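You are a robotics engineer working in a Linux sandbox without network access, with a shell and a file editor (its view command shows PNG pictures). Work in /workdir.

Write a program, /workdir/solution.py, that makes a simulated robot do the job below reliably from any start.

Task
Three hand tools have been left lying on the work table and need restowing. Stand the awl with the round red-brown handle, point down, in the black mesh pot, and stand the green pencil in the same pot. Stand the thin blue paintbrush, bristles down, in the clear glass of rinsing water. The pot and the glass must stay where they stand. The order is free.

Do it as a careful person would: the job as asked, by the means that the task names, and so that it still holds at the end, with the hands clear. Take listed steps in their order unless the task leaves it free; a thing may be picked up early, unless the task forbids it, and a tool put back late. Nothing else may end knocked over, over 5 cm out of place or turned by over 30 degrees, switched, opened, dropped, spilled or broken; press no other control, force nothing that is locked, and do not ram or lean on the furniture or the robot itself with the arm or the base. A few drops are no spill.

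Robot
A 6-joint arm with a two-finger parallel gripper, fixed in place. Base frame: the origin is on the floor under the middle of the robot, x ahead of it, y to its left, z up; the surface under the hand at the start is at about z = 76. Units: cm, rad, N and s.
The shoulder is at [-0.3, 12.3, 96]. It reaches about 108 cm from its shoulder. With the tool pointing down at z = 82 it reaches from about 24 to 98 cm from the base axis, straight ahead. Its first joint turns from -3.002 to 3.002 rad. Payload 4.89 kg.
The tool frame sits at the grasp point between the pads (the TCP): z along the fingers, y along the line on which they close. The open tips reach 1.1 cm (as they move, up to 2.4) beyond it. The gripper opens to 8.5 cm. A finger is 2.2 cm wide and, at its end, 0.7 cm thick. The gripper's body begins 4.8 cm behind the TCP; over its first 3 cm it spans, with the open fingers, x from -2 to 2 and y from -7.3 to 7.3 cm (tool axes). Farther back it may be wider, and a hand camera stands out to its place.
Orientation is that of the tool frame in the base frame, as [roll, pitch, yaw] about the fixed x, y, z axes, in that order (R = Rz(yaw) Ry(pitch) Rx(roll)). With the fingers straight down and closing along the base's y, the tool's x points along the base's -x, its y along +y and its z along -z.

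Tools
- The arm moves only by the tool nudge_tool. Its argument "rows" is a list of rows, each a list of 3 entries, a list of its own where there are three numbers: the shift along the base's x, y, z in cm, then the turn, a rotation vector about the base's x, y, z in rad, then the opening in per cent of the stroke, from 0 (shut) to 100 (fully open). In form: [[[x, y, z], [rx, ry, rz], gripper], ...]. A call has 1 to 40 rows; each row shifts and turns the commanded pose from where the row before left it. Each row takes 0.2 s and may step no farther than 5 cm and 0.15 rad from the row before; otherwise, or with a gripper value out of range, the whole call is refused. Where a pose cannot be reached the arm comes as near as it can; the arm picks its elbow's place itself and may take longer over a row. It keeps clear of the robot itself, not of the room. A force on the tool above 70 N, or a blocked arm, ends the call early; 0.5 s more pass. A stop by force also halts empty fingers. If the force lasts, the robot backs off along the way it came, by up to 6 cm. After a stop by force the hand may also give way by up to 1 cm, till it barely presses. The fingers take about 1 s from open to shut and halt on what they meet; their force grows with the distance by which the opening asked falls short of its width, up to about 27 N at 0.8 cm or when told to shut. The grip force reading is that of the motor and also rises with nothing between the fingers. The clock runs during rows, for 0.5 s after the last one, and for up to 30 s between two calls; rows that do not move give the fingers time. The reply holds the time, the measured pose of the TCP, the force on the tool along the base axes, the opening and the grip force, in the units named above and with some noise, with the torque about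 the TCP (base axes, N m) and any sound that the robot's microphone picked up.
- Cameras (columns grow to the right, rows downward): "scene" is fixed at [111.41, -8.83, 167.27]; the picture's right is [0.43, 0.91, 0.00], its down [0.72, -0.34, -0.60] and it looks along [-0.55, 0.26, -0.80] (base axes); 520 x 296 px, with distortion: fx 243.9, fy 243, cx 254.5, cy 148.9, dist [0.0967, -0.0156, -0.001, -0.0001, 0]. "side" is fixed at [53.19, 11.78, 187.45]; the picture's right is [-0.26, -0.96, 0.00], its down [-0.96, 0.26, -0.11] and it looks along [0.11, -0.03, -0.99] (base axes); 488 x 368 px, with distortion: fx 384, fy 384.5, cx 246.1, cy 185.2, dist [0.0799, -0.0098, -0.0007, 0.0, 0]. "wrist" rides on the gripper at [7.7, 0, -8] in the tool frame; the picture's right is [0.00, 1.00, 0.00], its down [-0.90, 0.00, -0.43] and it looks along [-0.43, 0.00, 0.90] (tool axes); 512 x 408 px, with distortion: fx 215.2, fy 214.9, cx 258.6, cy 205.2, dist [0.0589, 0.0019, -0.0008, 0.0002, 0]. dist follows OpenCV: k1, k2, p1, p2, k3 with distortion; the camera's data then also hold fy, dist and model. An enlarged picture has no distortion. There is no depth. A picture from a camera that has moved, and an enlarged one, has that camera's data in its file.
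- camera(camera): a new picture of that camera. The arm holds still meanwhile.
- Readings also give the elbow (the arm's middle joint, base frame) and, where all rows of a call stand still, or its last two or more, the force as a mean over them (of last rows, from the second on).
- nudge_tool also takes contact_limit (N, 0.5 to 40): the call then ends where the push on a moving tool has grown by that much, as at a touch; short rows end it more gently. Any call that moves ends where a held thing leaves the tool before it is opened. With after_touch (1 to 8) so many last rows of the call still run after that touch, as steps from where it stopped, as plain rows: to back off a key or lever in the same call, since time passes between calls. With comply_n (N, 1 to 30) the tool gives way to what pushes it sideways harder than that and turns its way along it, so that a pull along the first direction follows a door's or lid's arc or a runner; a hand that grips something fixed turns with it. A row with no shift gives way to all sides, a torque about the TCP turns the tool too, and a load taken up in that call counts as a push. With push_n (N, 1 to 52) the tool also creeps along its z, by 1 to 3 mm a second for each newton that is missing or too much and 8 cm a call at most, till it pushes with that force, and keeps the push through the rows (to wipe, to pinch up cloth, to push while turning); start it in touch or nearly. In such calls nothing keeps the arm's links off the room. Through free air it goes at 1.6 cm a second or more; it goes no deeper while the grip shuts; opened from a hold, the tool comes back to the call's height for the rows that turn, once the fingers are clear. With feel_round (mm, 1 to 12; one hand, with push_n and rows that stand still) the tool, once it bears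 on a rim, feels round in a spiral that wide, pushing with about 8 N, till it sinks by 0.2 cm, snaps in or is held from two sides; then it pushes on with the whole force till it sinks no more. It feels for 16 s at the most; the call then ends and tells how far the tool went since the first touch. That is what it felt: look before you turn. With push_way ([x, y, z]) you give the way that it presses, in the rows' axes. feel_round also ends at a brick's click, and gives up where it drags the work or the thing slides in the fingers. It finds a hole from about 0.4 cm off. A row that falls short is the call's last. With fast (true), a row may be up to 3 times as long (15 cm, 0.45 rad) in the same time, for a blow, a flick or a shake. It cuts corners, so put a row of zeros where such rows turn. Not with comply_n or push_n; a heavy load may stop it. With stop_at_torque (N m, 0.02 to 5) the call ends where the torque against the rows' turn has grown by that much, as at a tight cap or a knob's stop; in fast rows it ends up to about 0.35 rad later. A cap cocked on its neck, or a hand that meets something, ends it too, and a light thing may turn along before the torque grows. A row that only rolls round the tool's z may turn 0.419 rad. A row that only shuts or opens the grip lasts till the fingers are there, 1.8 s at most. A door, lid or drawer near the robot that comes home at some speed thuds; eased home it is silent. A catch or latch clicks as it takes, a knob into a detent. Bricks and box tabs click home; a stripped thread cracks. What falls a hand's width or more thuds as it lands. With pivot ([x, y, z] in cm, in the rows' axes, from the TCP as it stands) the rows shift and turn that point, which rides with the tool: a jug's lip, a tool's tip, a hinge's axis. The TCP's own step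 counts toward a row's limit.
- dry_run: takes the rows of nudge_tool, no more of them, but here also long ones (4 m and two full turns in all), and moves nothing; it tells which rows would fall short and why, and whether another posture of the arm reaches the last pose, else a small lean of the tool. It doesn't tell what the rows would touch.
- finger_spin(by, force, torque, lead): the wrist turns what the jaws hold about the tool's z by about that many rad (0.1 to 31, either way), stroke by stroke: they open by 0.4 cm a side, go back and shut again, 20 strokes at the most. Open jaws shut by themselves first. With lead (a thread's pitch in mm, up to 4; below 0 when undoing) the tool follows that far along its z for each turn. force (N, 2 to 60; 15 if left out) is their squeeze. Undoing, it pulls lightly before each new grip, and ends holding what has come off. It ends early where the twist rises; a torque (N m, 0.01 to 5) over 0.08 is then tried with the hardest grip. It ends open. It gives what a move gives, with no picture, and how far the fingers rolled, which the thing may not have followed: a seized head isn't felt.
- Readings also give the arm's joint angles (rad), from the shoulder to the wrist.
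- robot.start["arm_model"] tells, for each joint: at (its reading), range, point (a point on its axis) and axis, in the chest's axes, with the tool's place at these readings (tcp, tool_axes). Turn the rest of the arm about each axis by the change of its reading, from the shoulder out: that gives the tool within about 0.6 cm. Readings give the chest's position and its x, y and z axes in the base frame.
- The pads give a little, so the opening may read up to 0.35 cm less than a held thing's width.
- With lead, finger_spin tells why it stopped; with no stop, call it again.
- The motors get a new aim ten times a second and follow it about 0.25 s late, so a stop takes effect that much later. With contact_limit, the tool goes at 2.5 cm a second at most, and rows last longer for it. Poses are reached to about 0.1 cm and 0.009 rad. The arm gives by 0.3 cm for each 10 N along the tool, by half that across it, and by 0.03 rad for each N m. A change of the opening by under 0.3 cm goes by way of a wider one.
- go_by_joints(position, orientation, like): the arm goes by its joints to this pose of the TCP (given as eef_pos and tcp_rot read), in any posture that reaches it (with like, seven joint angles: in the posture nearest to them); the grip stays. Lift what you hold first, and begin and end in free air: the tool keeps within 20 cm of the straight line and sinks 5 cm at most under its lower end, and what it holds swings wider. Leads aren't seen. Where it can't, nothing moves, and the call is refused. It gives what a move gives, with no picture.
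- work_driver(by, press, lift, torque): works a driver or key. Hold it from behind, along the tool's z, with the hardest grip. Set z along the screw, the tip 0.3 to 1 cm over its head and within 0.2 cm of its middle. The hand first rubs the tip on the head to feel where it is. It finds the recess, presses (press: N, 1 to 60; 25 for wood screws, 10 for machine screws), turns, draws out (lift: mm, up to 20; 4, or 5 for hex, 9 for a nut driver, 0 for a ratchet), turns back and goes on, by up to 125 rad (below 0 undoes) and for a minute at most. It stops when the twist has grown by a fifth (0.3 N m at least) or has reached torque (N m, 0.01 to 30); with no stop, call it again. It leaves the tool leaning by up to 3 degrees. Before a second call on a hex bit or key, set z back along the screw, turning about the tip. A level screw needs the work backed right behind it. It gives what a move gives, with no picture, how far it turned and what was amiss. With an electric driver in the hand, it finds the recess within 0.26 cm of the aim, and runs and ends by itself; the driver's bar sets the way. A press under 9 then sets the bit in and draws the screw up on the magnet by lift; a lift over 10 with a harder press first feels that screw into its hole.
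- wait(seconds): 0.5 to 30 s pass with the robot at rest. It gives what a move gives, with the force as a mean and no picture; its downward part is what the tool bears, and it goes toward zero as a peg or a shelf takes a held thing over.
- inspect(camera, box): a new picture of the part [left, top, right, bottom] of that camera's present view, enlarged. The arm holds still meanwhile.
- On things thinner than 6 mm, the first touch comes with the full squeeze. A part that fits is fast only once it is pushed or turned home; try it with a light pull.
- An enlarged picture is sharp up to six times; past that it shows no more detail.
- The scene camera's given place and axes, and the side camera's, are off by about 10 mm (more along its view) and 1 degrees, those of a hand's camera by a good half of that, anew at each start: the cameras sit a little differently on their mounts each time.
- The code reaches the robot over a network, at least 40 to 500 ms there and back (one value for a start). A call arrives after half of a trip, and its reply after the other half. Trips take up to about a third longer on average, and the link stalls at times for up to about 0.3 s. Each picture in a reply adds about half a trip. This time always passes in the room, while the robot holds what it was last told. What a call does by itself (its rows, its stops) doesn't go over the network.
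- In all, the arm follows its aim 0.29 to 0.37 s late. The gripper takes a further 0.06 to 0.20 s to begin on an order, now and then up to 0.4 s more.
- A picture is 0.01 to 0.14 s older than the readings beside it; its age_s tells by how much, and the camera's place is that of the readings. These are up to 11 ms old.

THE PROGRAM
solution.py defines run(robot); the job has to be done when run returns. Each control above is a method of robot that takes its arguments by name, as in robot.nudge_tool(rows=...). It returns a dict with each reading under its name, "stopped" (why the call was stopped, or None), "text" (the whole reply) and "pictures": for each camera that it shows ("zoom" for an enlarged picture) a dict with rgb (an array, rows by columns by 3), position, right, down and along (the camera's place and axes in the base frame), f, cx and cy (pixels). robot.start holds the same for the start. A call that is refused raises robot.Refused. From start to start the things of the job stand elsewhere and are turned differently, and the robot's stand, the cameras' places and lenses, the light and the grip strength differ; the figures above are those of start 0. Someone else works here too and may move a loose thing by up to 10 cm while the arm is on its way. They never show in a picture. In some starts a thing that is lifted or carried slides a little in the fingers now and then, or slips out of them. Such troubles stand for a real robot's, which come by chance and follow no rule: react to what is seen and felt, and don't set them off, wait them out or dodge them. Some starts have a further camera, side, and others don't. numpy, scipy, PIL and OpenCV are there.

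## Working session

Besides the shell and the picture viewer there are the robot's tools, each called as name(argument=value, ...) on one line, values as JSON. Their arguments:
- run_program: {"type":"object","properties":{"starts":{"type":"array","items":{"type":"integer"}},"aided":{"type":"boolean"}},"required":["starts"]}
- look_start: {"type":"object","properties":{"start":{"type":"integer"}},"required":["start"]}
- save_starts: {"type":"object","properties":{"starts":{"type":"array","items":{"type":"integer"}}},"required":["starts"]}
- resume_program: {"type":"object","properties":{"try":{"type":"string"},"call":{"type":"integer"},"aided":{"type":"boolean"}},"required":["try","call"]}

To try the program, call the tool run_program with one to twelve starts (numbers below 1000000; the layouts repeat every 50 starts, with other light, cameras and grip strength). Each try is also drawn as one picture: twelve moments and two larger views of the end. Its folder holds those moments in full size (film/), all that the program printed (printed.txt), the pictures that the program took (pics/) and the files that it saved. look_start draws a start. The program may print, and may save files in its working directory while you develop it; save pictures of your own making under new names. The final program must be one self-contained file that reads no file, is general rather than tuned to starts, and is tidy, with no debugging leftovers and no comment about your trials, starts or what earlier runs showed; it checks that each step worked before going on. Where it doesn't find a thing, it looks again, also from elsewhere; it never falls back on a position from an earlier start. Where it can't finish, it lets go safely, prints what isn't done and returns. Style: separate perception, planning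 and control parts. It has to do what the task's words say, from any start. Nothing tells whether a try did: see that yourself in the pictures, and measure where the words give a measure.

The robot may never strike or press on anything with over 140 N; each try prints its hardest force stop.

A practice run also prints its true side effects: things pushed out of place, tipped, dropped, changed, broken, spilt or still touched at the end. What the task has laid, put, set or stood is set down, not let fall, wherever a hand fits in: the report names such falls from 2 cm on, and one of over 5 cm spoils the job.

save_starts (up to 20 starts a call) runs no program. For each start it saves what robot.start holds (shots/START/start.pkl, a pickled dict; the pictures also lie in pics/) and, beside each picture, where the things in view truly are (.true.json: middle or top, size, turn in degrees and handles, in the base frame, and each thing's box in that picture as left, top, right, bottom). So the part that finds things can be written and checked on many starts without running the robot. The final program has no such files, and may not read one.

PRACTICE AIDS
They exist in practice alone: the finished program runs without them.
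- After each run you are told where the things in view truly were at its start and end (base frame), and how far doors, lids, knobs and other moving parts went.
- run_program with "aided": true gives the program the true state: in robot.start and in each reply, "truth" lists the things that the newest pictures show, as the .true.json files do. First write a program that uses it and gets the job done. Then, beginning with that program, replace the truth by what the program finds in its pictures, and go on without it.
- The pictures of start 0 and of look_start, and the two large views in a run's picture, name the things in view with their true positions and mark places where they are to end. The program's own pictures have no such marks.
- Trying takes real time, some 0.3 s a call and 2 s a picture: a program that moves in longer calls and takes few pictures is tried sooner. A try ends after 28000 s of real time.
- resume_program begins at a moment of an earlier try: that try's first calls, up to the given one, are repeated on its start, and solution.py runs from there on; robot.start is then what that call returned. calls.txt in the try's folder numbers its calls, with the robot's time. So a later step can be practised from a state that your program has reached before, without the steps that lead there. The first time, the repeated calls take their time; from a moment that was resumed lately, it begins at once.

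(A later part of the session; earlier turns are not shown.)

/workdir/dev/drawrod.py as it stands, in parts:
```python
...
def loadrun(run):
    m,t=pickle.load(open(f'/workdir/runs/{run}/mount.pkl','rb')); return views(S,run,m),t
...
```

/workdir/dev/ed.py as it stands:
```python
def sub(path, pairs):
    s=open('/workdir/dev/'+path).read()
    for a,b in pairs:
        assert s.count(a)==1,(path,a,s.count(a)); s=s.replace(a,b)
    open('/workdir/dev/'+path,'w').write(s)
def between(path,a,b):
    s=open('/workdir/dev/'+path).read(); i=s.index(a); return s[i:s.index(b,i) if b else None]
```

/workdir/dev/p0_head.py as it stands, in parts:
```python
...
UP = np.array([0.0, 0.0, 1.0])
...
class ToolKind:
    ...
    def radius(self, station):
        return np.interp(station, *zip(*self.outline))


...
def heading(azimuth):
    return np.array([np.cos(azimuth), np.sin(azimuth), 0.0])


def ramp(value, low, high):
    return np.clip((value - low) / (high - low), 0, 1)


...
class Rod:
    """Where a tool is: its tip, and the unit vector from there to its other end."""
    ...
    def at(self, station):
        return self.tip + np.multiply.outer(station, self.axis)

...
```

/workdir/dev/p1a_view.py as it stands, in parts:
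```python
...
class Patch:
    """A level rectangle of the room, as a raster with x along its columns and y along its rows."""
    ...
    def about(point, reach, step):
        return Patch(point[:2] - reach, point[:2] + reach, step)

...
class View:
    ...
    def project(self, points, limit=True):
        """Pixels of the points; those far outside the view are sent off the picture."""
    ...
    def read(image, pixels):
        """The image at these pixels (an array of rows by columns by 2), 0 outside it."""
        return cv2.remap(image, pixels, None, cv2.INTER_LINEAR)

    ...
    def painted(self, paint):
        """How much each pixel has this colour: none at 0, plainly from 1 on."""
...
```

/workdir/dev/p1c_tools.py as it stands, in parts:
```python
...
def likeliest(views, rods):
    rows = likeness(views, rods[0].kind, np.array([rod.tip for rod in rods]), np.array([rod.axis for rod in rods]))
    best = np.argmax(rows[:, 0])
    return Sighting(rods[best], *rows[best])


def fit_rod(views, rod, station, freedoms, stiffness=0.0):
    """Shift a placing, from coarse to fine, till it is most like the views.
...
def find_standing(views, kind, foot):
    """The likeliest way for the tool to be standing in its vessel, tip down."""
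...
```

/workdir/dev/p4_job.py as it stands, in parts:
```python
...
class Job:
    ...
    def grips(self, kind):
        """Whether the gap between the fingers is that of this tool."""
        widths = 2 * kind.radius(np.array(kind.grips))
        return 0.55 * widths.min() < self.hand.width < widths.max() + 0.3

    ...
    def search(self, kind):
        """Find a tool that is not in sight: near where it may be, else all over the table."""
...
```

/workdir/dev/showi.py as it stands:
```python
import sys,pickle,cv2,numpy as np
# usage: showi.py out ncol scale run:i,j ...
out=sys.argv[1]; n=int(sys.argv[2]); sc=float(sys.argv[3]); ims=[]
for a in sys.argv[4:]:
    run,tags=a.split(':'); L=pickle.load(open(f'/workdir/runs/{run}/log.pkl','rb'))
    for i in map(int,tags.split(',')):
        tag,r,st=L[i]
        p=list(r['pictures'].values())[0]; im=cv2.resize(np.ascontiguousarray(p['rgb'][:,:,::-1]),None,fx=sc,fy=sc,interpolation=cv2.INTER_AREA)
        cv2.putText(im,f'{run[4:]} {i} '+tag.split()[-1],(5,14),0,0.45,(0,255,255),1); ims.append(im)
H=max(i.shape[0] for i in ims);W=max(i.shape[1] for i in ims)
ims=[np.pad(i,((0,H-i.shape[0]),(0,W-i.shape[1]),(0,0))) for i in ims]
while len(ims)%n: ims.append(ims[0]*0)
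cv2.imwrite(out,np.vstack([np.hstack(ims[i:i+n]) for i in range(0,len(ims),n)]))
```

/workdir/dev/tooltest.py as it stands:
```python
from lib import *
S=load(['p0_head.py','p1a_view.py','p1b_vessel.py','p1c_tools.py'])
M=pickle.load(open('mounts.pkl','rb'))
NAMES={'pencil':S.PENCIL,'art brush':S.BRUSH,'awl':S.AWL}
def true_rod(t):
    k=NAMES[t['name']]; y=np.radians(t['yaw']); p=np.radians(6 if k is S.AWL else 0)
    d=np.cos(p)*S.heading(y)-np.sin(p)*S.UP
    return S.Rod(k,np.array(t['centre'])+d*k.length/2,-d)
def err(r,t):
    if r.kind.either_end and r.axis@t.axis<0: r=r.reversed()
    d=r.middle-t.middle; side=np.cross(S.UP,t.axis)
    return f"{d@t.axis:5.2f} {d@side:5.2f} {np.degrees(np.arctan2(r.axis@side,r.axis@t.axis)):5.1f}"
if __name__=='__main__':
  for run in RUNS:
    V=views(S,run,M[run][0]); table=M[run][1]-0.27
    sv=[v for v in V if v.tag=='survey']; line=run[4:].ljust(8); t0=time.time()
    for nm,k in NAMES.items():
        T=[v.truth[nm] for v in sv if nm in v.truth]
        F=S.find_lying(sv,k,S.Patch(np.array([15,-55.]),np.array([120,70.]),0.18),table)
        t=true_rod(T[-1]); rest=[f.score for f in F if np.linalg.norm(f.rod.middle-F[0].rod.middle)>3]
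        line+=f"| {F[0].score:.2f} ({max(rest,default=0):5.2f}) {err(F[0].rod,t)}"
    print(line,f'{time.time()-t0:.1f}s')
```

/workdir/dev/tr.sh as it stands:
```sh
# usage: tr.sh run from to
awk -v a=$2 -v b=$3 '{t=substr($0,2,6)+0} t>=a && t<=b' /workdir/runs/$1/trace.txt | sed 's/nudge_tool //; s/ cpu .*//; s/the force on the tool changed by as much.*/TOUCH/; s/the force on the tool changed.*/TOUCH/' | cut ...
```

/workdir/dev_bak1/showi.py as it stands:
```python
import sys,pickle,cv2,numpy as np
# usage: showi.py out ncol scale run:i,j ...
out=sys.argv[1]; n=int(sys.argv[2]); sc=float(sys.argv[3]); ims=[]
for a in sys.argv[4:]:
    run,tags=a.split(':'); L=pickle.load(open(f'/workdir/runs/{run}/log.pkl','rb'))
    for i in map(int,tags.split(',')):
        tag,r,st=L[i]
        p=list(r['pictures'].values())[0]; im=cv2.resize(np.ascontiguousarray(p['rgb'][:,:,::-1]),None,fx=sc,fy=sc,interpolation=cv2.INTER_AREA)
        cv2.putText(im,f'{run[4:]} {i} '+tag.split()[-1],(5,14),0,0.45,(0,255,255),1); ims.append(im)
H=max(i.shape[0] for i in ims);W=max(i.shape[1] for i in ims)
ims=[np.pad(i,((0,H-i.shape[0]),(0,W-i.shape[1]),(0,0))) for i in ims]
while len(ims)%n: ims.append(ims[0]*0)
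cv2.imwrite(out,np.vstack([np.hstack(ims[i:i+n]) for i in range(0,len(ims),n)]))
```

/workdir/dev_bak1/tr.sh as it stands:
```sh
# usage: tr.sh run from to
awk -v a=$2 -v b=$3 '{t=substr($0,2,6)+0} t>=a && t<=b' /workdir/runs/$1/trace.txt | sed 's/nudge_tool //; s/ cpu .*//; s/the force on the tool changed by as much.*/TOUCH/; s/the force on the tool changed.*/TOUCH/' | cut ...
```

View /workdir/runs/014_start16/film.png

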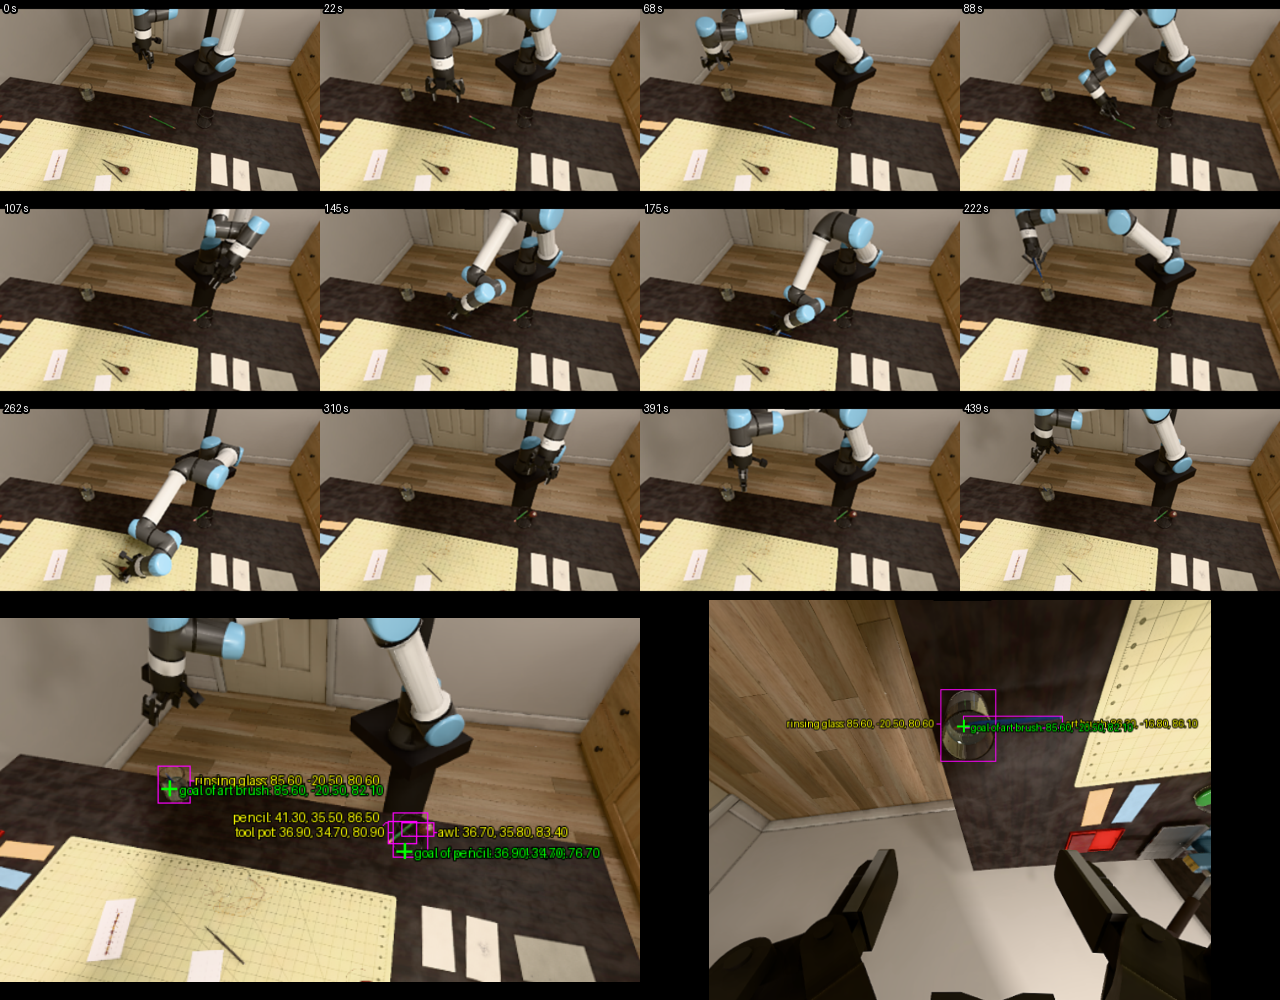

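```bash
cd /workdir; sh dev/tr.sh 014_start16 138 146 120; echo; sh dev/tr.sh 014_start16 174 181 120;echo; sh dev/tr.sh 014_start13 104 117 120 | grep -v "^\[.*\]    "; echo; sh dev/tr.sh 014_start17 118 130 120| grep -v "^\[.*\]    "; echo; sh dev/tr.sh 014_start17 168 243 150 | grep -v find_rims; python dev/showi.py dev/m1.png 3 0.9 014_start16:17,18,19
```

```text
[ 138.1] ['reach_down', 'pick_up'] 8 [73.36, 17.66, 78.51] w 2.95 f [0.3, -0.8, 1.3] stopped in row 8: TOUCH
[ 139.0] ['reach_down', 'pick_up'] 1 [73.36, 17.66, 78.51] w 2.95 f [-0.7, -0.2, 0.4]  
[ 139.0] PICTURE 21 pick_up pick_up
[ 140.7] ['pick_up'] 1 [73.38, 17.67, 78.58] w 0.79 f [-0.3, -0.8, -0.2]  
[ 143.0] ['pick_up'] 5 [73.35, 17.49, 90.61] w 0.0 f [-0.2, 0.1, -0.4] stopped in row 5: the held thing left the tool; t
[ 143.0] >>> Setback: a move did not arrive (stopped in row 5: the held thing left the tool; the commanded pose is now t
[ 144.6] wait ['recover'] 0 [73.35, 17.5, 90.6] w 0.0 f [0.8, -0.1, 1.1]  
[ 144.6] >>> The paintbrush has left the fingers
[ 145.9] ['recover'] 1 [73.35, 17.5, 90.6] w 2.01 f [0.1, -0.7, 0.3]  

[ 174.9] ['reach_down', 'pick_up'] 8 [73.06, 18.58, 78.5] w 3.04 f [0.7, -0.4, 0.5] stopped in row 8: TOUCH
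[ 175.8] ['reach_down', 'pick_up'] 1 [72.99, 18.63, 78.59] w 3.04 f [-0.2, -0.3, 0.1]  
[ 175.8] PICTURE 25 pick_up pick_up
[ 177.5] ['pick_up'] 1 [73.05, 18.58, 78.6] w 0.81 f [-0.5, -0.2, 0.1]  
[ 179.1] ['pick_up'] 4 [73.04, 18.6, 90.49] w 0.0 f [0.9, -0.7, -0.1]  
[ 179.1] >>> Setback: the paintbrush is no longer held
[ 180.7] wait ['recover'] 0 [73.05, 18.61, 90.46] w 0.0 f [-0.7, -0.2, 0.0]  
[ 180.7] >>> The paintbrush has left the fingers

[ 105.7] ['pick_up'] 7 [62.99, -4.08, 90.51] w 0.77 f [0.2, 1.1, -0.2]  
[ 113.7] ['travel', 'line_up'] 35 [40.1, 15.75, 102.12] w 0.77 f [0.1, -0.6, -1.6]  
[ 113.7] PICTURE 16 stand_up line_up
[ 116.7] ['travel', 'stand_up'] 9 [40.12, 8.67, 103.06] w 0.0 f [0.6, -0.7, -0.7] stopped in row 9: the held thing left 
[ 116.7] >>> Setback: a move did not arrive (stopped in row 9: the held thing left the tool; the commanded pose is now t

[ 125.6] ['travel', 'line_up'] 36 [46.08, 23.66, 102.14] w 0.74 f [0.1, 1.1, 0.1]  
[ 125.6] PICTURE 16 stand_up line_up
[ 129.5] ['travel', 'stand_up'] 7 [43.83, 16.69, 103.58] w 0.0 f [-0.6, 0.5, 0.3] stopped in row 7: the held thing left 
[ 129.5] >>> Setback: a move did not arrive (stopped in row 7: the held thing left the tool; the commanded pose is now t

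[ 169.8] ['reach_down', 'pick_up'] 6 [71.88, -13.4, 79.83] w 3.02 f [-0.5, 0.4, 0.1]  
[ 172.5] ['reach_down', 'pick_up'] 8 [71.66, -13.8, 78.51] w 3.02 f [-0.1, -0.5, 1.1] stopped in row 8: TOUCH
[ 173.8] ['reach_down', 'pick_up'] 1 [71.65, -13.81, 78.59] w 3.02 f [0.3, -0.2, 0.0]  
[ 173.8] PICTURE 21 pick_up pick_up
[ 176.5] ['pick_up'] 1 [71.65, -13.81, 78.59] w 0.74 f [-0.4, 1.0, -0.1]  
[ 179.8] ['pick_up'] 8 [78.02, -7.48, 90.7] w 0.74 f [0.1, 0.5, 0.6]  
[ 185.4] ['travel', 'line_up'] 20 [86.37, -15.01, 100.44] w 0.74 f [0.8, -0.6, -0.3]  
[ 185.4] PICTURE 22 stand_up line_up
[ 185.4]     TRUTH held art brush [87.2, -14.9, 98.0] believed [ 87.22 -15.24  97.85]
[ 185.4]     fit_held paintbrush score 0.41/0.87 mid [ 87.2 -16.   97.2] axis [0.   0.76 0.64] tip moved [-0.   -0.71 -0.6 ]
[ 185.4]     rim_in_view 1.0
[ 190.2] ['travel', 'stand_up'] 7 [88.06, -23.86, 102.38] w 0.74 f [-0.7, -0.6, 0.5]  
[ 194.6] ['stand_up'] 3 [87.95, -24.43, 97.5] w 0.74 f [0.4, 0.0, 0.2]  
[ 194.6] PICTURE 23 stand_up stand_up
[ 194.6]     TRUTH held art brush [88.8, -22.8, 95.8] believed [ 88.8  -23.08  94.46]
[ 194.6]     rim_in_view 0.98
[ 198.6] ['stand_up'] 3 [88.0, -26.19, 92.41] w 0.74 f [-0.4, -0.3, 0.0]  
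[ 201.7] ['stand_up'] 10 [88.0, -26.0, 90.14] w 0.8 f [0.1, -0.2, -0.6]  
[ 201.7] >>> Setback: the paintbrush did not meet the floor of the glass
[ 203.7] wait ['recover'] 0 [88.0, -26.0, 90.13] w 0.8 f [0.2, -0.1, -0.4]  
[ 210.4] ['rise', 'recover'] 14 [87.92, -25.99, 104.14] w 0.8 f [-1.6, 0.7, 0.3]  
[ 214.0] ['travel', 'check_vessel'] 10 [83.69, -27.12, 109.12] w 0.8 f [0.6, -0.3, 0.4]  
[ 214.0] PICTURE 24 check_vessel check_vessel
[ 214.0]     TRUTH held art brush [84.7, -26.7, 106.9] believed [ 84.02 -26.97 105.7 ]
[ 219.6] ['travel', 'check_vessel'] 16 [85.55, -19.61, 109.37] w 0.8 f [-0.3, 0.7, 0.1]  
[ 219.6] PICTURE 25 check_vessel check_vessel
[ 219.6]     TRUTH held art brush [86.1, -20.6, 107.1] believed [ 85.73 -19.92 105.95]
[ 219.6] PICTURE 26 check_vessel check_vessel zoom
[ 219.6]     TRUTH held art brush [86.1, -20.6, 107.1] believed [ 85.73 -19.92 105.95]
[ 219.6]     rim_is_real True
[ 227.5] ['travel', 'line_up'] 23 [86.03, -14.8, 101.14] w 0.8 f [0.5, 0.8, -0.2]  
[ 227.5] PICTURE 27 stand_up line_up
[ 227.5]     TRUTH held art brush [86.9, -14.6, 98.8] believed [ 86.86 -15.76  97.95]
[ 227.5]     fit_held paintbrush score 0.40/0.87 mid [ 87.  -15.7  97.9] axis [-0.03  0.71  0.7 ] tip moved [ 0.56  0.69 -0.76]
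[ 227.5]     rim_in_view 1.0
[ 231.4] ['travel', 'stand_up'] 7 [87.78, -23.87, 102.56] w 0.8 f [-0.3, 0.1, 0.9]  
[ 235.0] ['stand_up'] 3 [88.02, -24.3, 97.38] w 0.8 f [0.6, -0.2, -0.1]  
[ 235.0] PICTURE 28 stand_up stand_up
[ 235.0]     TRUTH held art brush [88.9, -22.8, 95.5] believed [ 88.85 -23.1   94.17]
[ 235.0]     rim_in_view 1.0
[ 238.9] ['stand_up'] 3 [88.34, -25.78, 92.91] w 0.8 f [0.8, 0.3, -0.1]  
[ 242.2] ['stand_up'] 11 [87.79, -25.97, 90.35] w 0.8 f [-0.3, -0.4, 0.0]  
[ 242.2] >>> Setback: the paintbrush did not meet the floor of the glass
```

View /workdir/dev/m1.png

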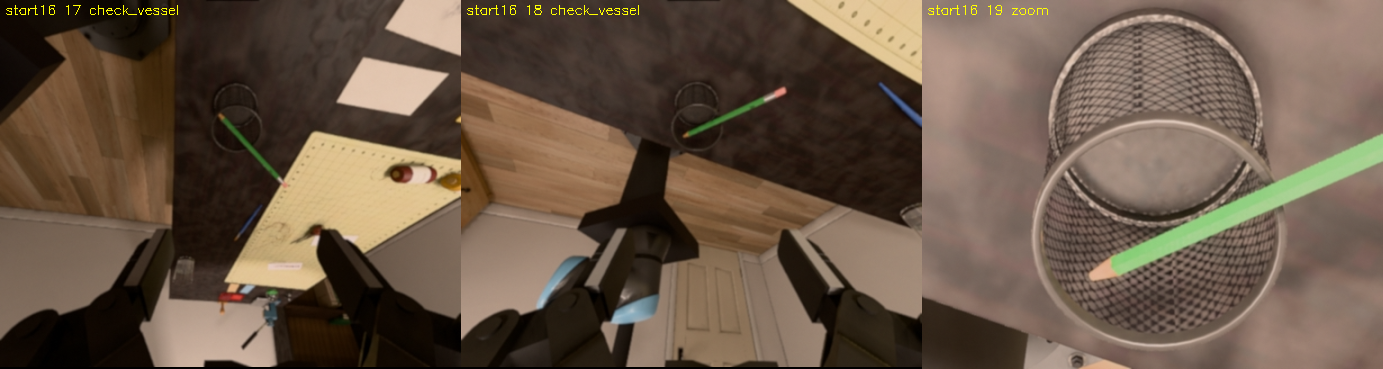

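```bash
cd /workdir/dev; cat drawrod.py lib.py; cat > x7.py <<'E'
import re,glob,sys,numpy as np
for f in sorted(glob.glob(f'/workdir/runs/{sys.argv[1]}_*/trace.txt')):
    L=open(f).read().split('\n'); o=[]
    for i,l in enumerate(L):
        if 'fit_held' in l:
            m=re.search(r'TRUTH held (\w+).*?\[(.*?)\] believed \[(.*?)\]',L[i-1]) or re.search(r'TRUTH held (\w+).*?\[(.*?)\] believed \[(.*?)\]',L[i-2])
            if not m: continue
            tr=np.array(eval(m[2])); be=np.array(m[3].split(),float)
            g=re.search(r'score (\S+) mid \[(.*?)\] axis \[(.*?)\]',l); mid=np.array(g[2].split(),float); ax=np.array(g[3].split(),float)
            o.append(f"{m[1]} {g[1]} prior {(be-tr)@ax:+.1f} fit {(mid-tr)@ax:+.1f}/{np.linalg.norm(np.cross(mid-tr,ax)):.1f}")
    print(f.split('/')[-2],' | '.join(o))
E
python x7.py 013; python x7.py 014; cat t_slip2.py | head -50
```

```text
from tooltest import *
def loadrun(run):
    m,t=pickle.load(open(f'/workdir/runs/{run}/mount.pkl','rb')); return views(S,run,m),t
def draw(v,rods,paint=None):
    im=np.ascontiguousarray(v.rgb[:,:,::-1]).astype(np.uint8) if paint is None else cv2.cvtColor((np.clip(v.painted(paint),0,1.5)*170).astype(np.uint8),cv2.COLOR_GRAY2BGR)
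    for r in rods:
        p=v.project(r.at(np.array([0,r.kind.paint.span[0],r.kind.length]))).astype(int)
        cv2.line(im,tuple(map(int,p[0])),tuple(map(int,p[1])),(255,255,0),1); cv2.line(im,tuple(map(int,p[1])),tuple(map(int,p[2])),(0,255,0),1)
    return im
if __name__=='__main__':
    V,t=loadrun('011_start4'); ims=[]
    def rod(mid,ax): ax=S.unit(np.array(ax,float)); return S.Rod(S.AWL,np.array(mid)-ax*16.7/2,ax)
    for i,r in ((44,rod([38.4,7.1,77.1],[.58,-.81,.11])),(45,rod([38.4,7.1,77.1],[.58,-.81,.11])),(47,rod([50,34.4,77.1],[.99,-.08,.11]))):
        ims.append(np.vstack([draw(V[i],[r]),draw(V[i],[r],S.AWL.paint)]))
    cv2.imwrite('m1.png',np.hstack(ims))
import sys,pickle,numpy as np,cv2,time,types,glob
def load(parts):
    m=types.ModuleType('S'); sys.modules['S']=m
    exec(compile(''.join(open(f'/workdir/dev/{p}').read() for p in parts),'S','exec'),m.__dict__); return m
import os
DEG=int(os.environ.get('DEG',0))
def views(S,run,mount=np.zeros(6)):
    rs=np.random.RandomState(DEG*100+int(run.split('start')[1])); cast=rs.uniform(0.88,1.12,3)*rs.uniform(0.55,1.1); sg=rs.uniform(0.3,1.0)
    out=[]
    for tag,r,st in pickle.load(open(f'/workdir/runs/{run}/log.pkl','rb')):
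        p=r['pictures'].get('wrist') or r['pictures'].get('zoom')
        if p is None: continue
        if DEG: p=dict(p,rgb=np.clip(cv2.GaussianBlur(p['rgb'].astype(np.float32),(0,0),sg)*cast+rs.randn(*p['rgb'].shape)*2,0,255).round())
        pose=S.Pose(np.array(st['eef_pos']),S.Rotation.from_euler('xyz',st['tcp_rot']).as_matrix())
        v=S.View(p,pose,st['width'],mount); v.tag=tag; v.truth={t['name']:t for t in r.get('truth',[])}; out.append(v)
    return out
RUNS=['006_start0']+[f'007_start{s}' for s in (2,3,4,5,6,7,8,9,10,11,15,19)]
013_start1 pencil 0.40/0.88 prior +0.4 fit +0.4/0.1 | art 0.32/0.82 prior -0.3 fit -0.3/0.1 | awl 0.30/0.72 prior -0.0 fit -0.1/0.3
013_start12 pencil 0.34/0.77 prior +0.3 fit +0.3/0.2 | art 0.28/0.70 prior -0.4 fit -0.4/0.1 | awl 0.28/0.67 prior +0.0 fit +0.0/0.3
013_start13 art 0.35/0.84 prior -0.3 fit -0.3/0.0 | awl 0.16/0.45 prior -0.5 fit -0.5/0.1
013_start14 pencil 0.29/0.70 prior -0.5 fit -0.5/0.1 | art 0.28/0.75 prior -0.3 fit -0.3/0.2 | awl 0.19/0.59 prior -0.5 fit +0.5/0.3
013_start16 art 0.25/0.68 prior -0.2 fit -0.2/0.2 | awl 0.17/0.51 prior -0.4 fit -0.5/0.3
013_start17 pencil 0.42/0.90 prior -0.2 fit -0.5/0.1 | art 0.36/0.87 prior -0.1 fit -0.1/0.1 | awl 0.21/0.60 prior -0.9 fit +0.2/0.5
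013_start18 pencil 0.42/0.90 prior -0.5 fit -0.6/0.1 | art 0.24/0.71 prior -0.1 fit -0.1/0.1 | awl 0.27/0.55 prior +0.1 fit +0.0/0.3
013_start19 pencil 0.35/0.83 prior +0.5 fit +0.5/0.1 | art 0.33/0.82 prior -0.2 fit +0.0/0.0 | awl 0.34/0.79 prior -0.1 fit -0.1/0.5
013_start4 pencil 0.28/0.75 prior -0.7 fit -0.7/0.2 | art 0.33/0.81 prior -0.2 fit -0.2/0.1 | awl 0.33/0.74 prior -0.1 fit -0.1/0.4
013_start7 pencil 0.32/0.77 prior -0.7 fit -0.7/0.2 | art 0.32/0.79 prior +0.2 fit +0.2/0.0 | awl 0.28/0.55 prior -0.6 fit -0.7/0.5
014_start13 pencil 0.41/0.94 prior -0.5 fit -0.5/0.1 | art 0.40/0.93 prior -0.5 fit -0.5/0.0 | awl 0.18/0.59 prior -0.4 fit -0.4/0.2
014_start15 pencil 0.41/0.89 prior -0.4 fit -0.4/0.1 | art 0.32/0.78 prior -0.3 fit -0.3/0.0 | awl 0.23/0.72 prior +0.0 fit +0.1/0.2
014_start16 pencil 0.43/0.93 prior -0.3 fit -0.3/0.2 | art 0.34/0.84 prior -0.2 fit -0.2/0.1 | awl 0.22/0.59 prior -0.5 fit -0.5/0.2
014_start17 pencil 0.47/1.01 prior +0.2 fit -0.5/0.2 | art 0.41/0.87 prior -0.4 fit -1.3/0.1 | art 0.40/0.87 prior -1.4 fit -1.4/0.1 | art 0.36/0.83 prior -1.4 fit -1.2/0.0 | awl 0.22/0.76 prior -0.1 fit +0.0/0.1
014_start18 pencil 0.47/0.97 prior -0.3 fit -0.3/0.2 | art 0.39/0.92 prior -0.4 fit -0.4/0.1 | awl 0.30/0.80 prior +0.0 fit +0.0/0.4
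014_start3 pencil 0.43/0.94 prior -0.4 fit -0.5/0.1 | art 0.42/0.94 prior -0.7 fit -0.7/0.2 | awl 0.35/0.76 prior -0.1 fit -0.1/0.3
NAMES={'pencil':PENCIL,'awl':AWL,'art brush':BRUSH}
def true_rod(t):
    k=NAMES[t['name']]; y=np.radians(t['yaw']); p=np.radians(6 if k is AWL else 0)
    d=np.cos(p)*heading(y)-np.sin(p)*UP
    return Rod(k,np.array(t['centre'])+d*k.length/2,-d)
def run(robot):
    hand=Hand(robot); W=World(); K=Kinematics(robot.start); P=Planner(K,W); out=open('out.txt','w')
    def pr(*a): print(*a,file=out,flush=True)
    def update(T):
        for t in T:
            if t['name']=='tool pot': W.vessels[POT]=np.array(t['centre'][:2]+[76.])
            if t['name']=='rinsing glass': W.vessels[GLASS]=np.array(t['centre'][:2]+[76.])
            if t['name'] in NAMES and t['centre'][2]<77.5: W.lying[NAMES[t['name']]]=true_rod(t)
    def look(): update(robot.camera(camera='wrist')['truth'])
    update(robot.start['truth'])
    for k in TOOLS:
     for attempt in range(4):
      try:
        hand.set_width(k.opening); update(robot.camera(camera='scene')['truth'])
        for i in range(3):
            was=W.lying[k]
            g=P.grasps(W.lying[k],hand.joints)[0]
            hand.go(P.route(hand.pose,hand.joints,g.hover,hand.width)); hand.go([g.pose.shifted(1.2*UP)]); look()
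            if np.linalg.norm(was.tip-W.lying[k].tip)<0.3: break
            hand.go([g.hover])
        if k is AWL: hand.feel([g.pose],4)
        else: hand.feel([g.pose.shifted(-0.5*UP)],3,0.25); hand.go([hand.pose.shifted(0.08*UP)])
        hand.set_width(0); pr('==',k.name,hand.width,hand.reading['time'])
        held=g.held.moved(g.pose).moved(hand.pose.inverse())
        def rep():
            t=[t for t in hand.reading['truth'] if NAMES.get(t['name']) is k][0]
            pr('  ',hand.reading['time'],hand.width,hand.reading['gripper_force'],hand.pose.inverse().apply(t['centre']).round(1),t['foot_top_z'],hand.reading['stopped'])
        rep(); hand.go([g.lifted])
        for par in P.stands(held,hand.width,hand.joints):
            w=P.stand(held,*par); rod=held.moved(w.inside)
            ax=np.cross(rod.axis,UP); T=turn(unit(ax)*np.arcsin(np.linalg.norm(ax))*(0 if k is AWL else 1))
            ins=Pose(rod.tip+T@(w.inside.pos-rod.tip),T@w.inside.rot)
            if P.clearance(ins.shifted(5*UP),3)>1: break
        hand.go(P.route(hand.pose,hand.joints,ins.shifted(5*UP),hand.width,held)); hand.go([ins]); pr('over'); rep()
        for i in range(50):
            st=hand.follow([ins.shifted((i%2)*UP)],0.25); rep()
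            if hand.width<0.2: break
        else:
            pr('kept'); hand.follow([w.final]); hand.set_width(hand.width+2)
        hand.rest(2); hand.go([hand.pose.shifted(8*UP)]); W.standing[k]=P.resting(k,par[0]); W.lying.pop(k); break
      except (Setback,IndexError) as e: pr('SETBACK',e); hand.rest(2); hand.go([hand.pose.shifted(4*UP)]); look()
```

```bash
cd /workdir/dev; cp -r /workdir/dev /workdir/dev_bak2; cat > e3.py <<'E'
from ed import *
s=open('p1c_tools.py').read().rstrip('\n')
s+='''


def painted_bodies(views, kind, foot):
    """The two largest bodies of the tool's colour in the space round a vessel, as (middle, long axis)."""
    patch = Patch.about(foot, 15, 0.3)
    points = np.stack([patch.points(foot[2] + height) for height in np.arange(0, 22, patch.step)])
    paint = np.min([view.read(view.painted(kind.paint), view.project(np.vstack(points))) for view in views], axis=0)
    paint = ramp(paint, 0, 1).reshape(points.shape[:3])
    core, border = (ndimage.gaussian_filter(paint, (0.5 * kind.radius(kind.grips[0]) + spread) / patch.step)
                    for spread in (0, 0.8))
    labels, _ = ndimage.label(core - border > 0.15)
    clouds = (points[labels == label + 1] for label in np.argsort(-np.bincount(labels.ravel())[1:])[:2])
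    return [(cloud.mean(axis=0), np.linalg.eigh(np.cov(cloud.T))[1][:, -1]) for cloud in clouds if len(cloud) > 20]


def find_propped(views, kind, foot):
    """Sightings of the tool on or by the vessel, pointing any way, best first."""
    ways = [np.cos(rise) * heading(azimuth) + np.sin(rise) * UP
            for azimuth, rise in np.radians(list(product(range(0, 360, 12), range(-72, 73, 12))))]
    station, found = np.mean(kind.paint.span), []
    for middle, long_axis in painted_bodies(views, kind, foot):
        rod = likeliest(views, [Rod(kind, middle - (station + shift) * axis, axis)
                                for axis in (long_axis, -long_axis, *ways) for shift in (0, -2, 2)]).rod
        for step in (0.7, 0.3):
            x, y = step * np.linalg.svd(rod.axis[None])[2][1:]
            rod = fit_rod(views, rod, station, [(x, 0 * x), (y, 0 * y), (x / 2, x / 2), (y / 2, y / 2)]).rod
            seen = fit_rod(views, rod, station, [(2 * step * rod.axis,) * 2])
            rod = seen.rod
        found.append(seen)
    return sorted(found, key=lambda seen: -seen.score)


'''
open('p1c_tools.py','w').write(s)
E
python e3.py; cat > x8.py <<'E'
from drawrod import *
N={'pencil':S.PENCIL,'art brush':S.BRUSH,'awl':S.AWL}
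for run in sorted(os.path.basename(p) for p in glob.glob(f'/workdir/runs/{sys.argv[1]}')):
  V,t=loadrun(run)
  for i in range(len(V)-2):
    if V[i].tag.endswith('check_vessel') and V[i+1].tag==V[i].tag and 'zoom' in V[i+2].tag:
        vs=V[i:i+2]; T={**V[i].truth,**V[i+1].truth}
        aim=V[i+2].camera
        name=min((n for n in ('tool pot','rinsing glass') if n in T),key=lambda n:np.linalg.norm(np.cross(np.array(T[n]['centre'])-aim.pos,aim.rot[:,2])))
        foot=np.array(T[name]['centre'][:2]+[t]); o=[]
        for n,k in N.items():
            if (k.vessel is S.POT)!=(name=='tool pot'): continue
            t0=time.time(); a=S.find_standing(vs,k,foot); t1=time.time(); b=S.find_propped(vs,k,foot); t2=time.time()
            c=np.array(T[n]['centre']) if n in T else np.zeros(3); pm=np.mean(k.paint.span)
            near=np.linalg.norm((c-foot)[:2])<15
            o.append(f"{n[:3]} {'z%.1f'%c[2] if near else 'absent'} S {a.evidence:.1f}/{a.score:.2f}"+(f" P {b[0].evidence:.1f}/{b[0].score:.2f}/{b[0].colour:.2f} d{np.linalg.norm(a.rod.at(pm)-b[0].rod.at(pm)):.1f} err{np.linalg.norm(b[0].rod.middle-c):.1f} up{b[0].rod.axis[2]:.2f}" if b else ''))
        print(run[4:],i,' | '.join(o),f'{t2-t1:.1f}s')
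E
python x8.py '014_start16'; python x8.py '013_start1[79]'
```

```text
start16 17 pen z86.5 S 13.0/0.34 P 20.2/0.53/0.95 d2.1 err1.0 up0.41 | awl absent S -3.2/-0.08 0.7s
start16 32 art z86.1 S 16.1/0.32 P 17.4/0.34/0.70 d2.0 err2.0 up0.80 1.5s
start16 39 pen z86.5 S 1.6/0.04 P 17.4/0.45/0.77 d3.2 err0.4 up0.39 | awl z83.4 S 9.7/0.26 P 9.7/0.26/0.69 d0.3 err0.3 up0.84 1.7s
start16 42 pen z86.5 S 5.4/0.14 P 17.6/0.46/0.90 d3.3 err0.2 up-0.36 | awl z83.4 S 9.5/0.25 P 10.3/0.27/0.72 d0.3 err0.6 up0.88 1.6s
start16 45 pen z86.5 S 4.6/0.12 P 13.5/0.35/0.71 d3.2 err0.3 up-0.41 | awl z83.4 S 12.2/0.32 P 12.1/0.32/0.77 d0.1 err0.1 up0.84 1.8s
start16 48 pen z86.5 S -3.1/-0.08 P 12.6/0.33/0.36 d3.0 err0.5 up0.41 | awl z83.4 S 10.2/0.27 P 10.1/0.27/0.64 d0.1 err0.2 up0.84 1.4s
start16 51 art z86.1 S 16.4/0.32 P 17.3/0.34/0.69 d1.9 err1.8 up0.81 1.9s
start16 56 pen z86.5 S 2.6/0.07 P 15.9/0.41/0.58 d3.5 err0.2 up-0.35 | awl z83.4 S 10.4/0.27 P 10.4/0.27/0.69 d0.0 err0.2 up0.83 2.7s
start16 59 pen z86.5 S 5.0/0.13 P 13.2/0.34/0.36 d3.5 err0.5 up0.41 | awl z83.4 S 11.4/0.30 P 11.4/0.30/0.73 d0.1 err0.2 up0.86 1.5s
start16 70 pen z86.5 S 2.3/0.06 P 17.7/0.46/0.78 d3.5 err0.3 up-0.39 | awl z83.4 S 8.4/0.22 P 8.9/0.27/0.87 d1.4 err5.5 up0.73 1.6s
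start16 73 pen z86.5 S 10.1/0.26 P 13.7/0.36/0.52 d2.6 err2.4 up-0.06 | awl z83.4 S 11.9/0.32 P 12.3/0.33/0.68 d0.2 err0.2 up0.85 1.7s
start16 76 pen z86.5 S 10.0/0.26 P 13.6/0.35/0.52 d2.7 err2.5 up-0.03 | awl z83.4 S 11.6/0.31 P 11.8/0.31/0.67 d0.4 err0.3 up0.84 1.4s
start16 79 art z86.1 S 19.7/0.39 P 20.0/0.39/0.74 d0.8 err0.7 up0.80 1.8s
start17 18 pen z83.4 S 18.7/0.49 P 20.0/0.52/0.94 d0.7 err0.6 up-0.82 | awl absent S -3.6/-0.10 0.9s
start17 25 art z86.1 S 21.9/0.43 P 22.1/0.44/0.95 d0.1 err0.3 up0.77 1.5s
start17 32 pen z83.5 S 16.6/0.43 P 17.9/0.47/0.88 d0.9 err0.8 up-0.83 | awl z83.4 S 8.9/0.23 P 7.6/0.20/0.73 d0.5 err1.8 up0.96 1.3s
start17 35 pen z83.5 S 16.7/0.43 P 17.9/0.47/0.87 d1.0 err0.9 up-0.82 | awl z83.4 S 9.0/0.24 P 8.1/0.22/0.74 d0.9 err2.9 up0.98 2.0s
start17 38 art z86.1 S 23.5/0.46 P 23.6/0.47/0.96 d0.1 err0.1 up0.77 1.5s
start19 18 pen z83.6 S 19.0/0.49 P 19.0/0.49/0.91 d0.2 err0.2 up0.82 | awl absent S -3.6/-0.10 0.4s
start19 25 art z86.1 S 13.9/0.27 P 14.2/0.28/0.56 d0.6 err0.5 up0.80 1.4s
start19 32 pen z83.6 S 20.3/0.53 P 20.5/0.53/0.97 d0.0 err0.1 up-0.82 | awl z83.4 S 7.3/0.19 P 7.5/0.20/0.60 d0.2 err0.4 up0.79 1.2s
start19 35 pen z83.6 S 20.0/0.52 P 20.1/0.52/0.94 d0.1 err0.1 up-0.82 | awl z83.4 S 6.7/0.18 P 7.9/0.22/0.40 d2.7 err3.9 up0.91 1.3s
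start19 38 art z86.1 S 15.2/0.30 P 15.4/0.30/0.52 d0.8 err0.7 up0.79 1.4s
```

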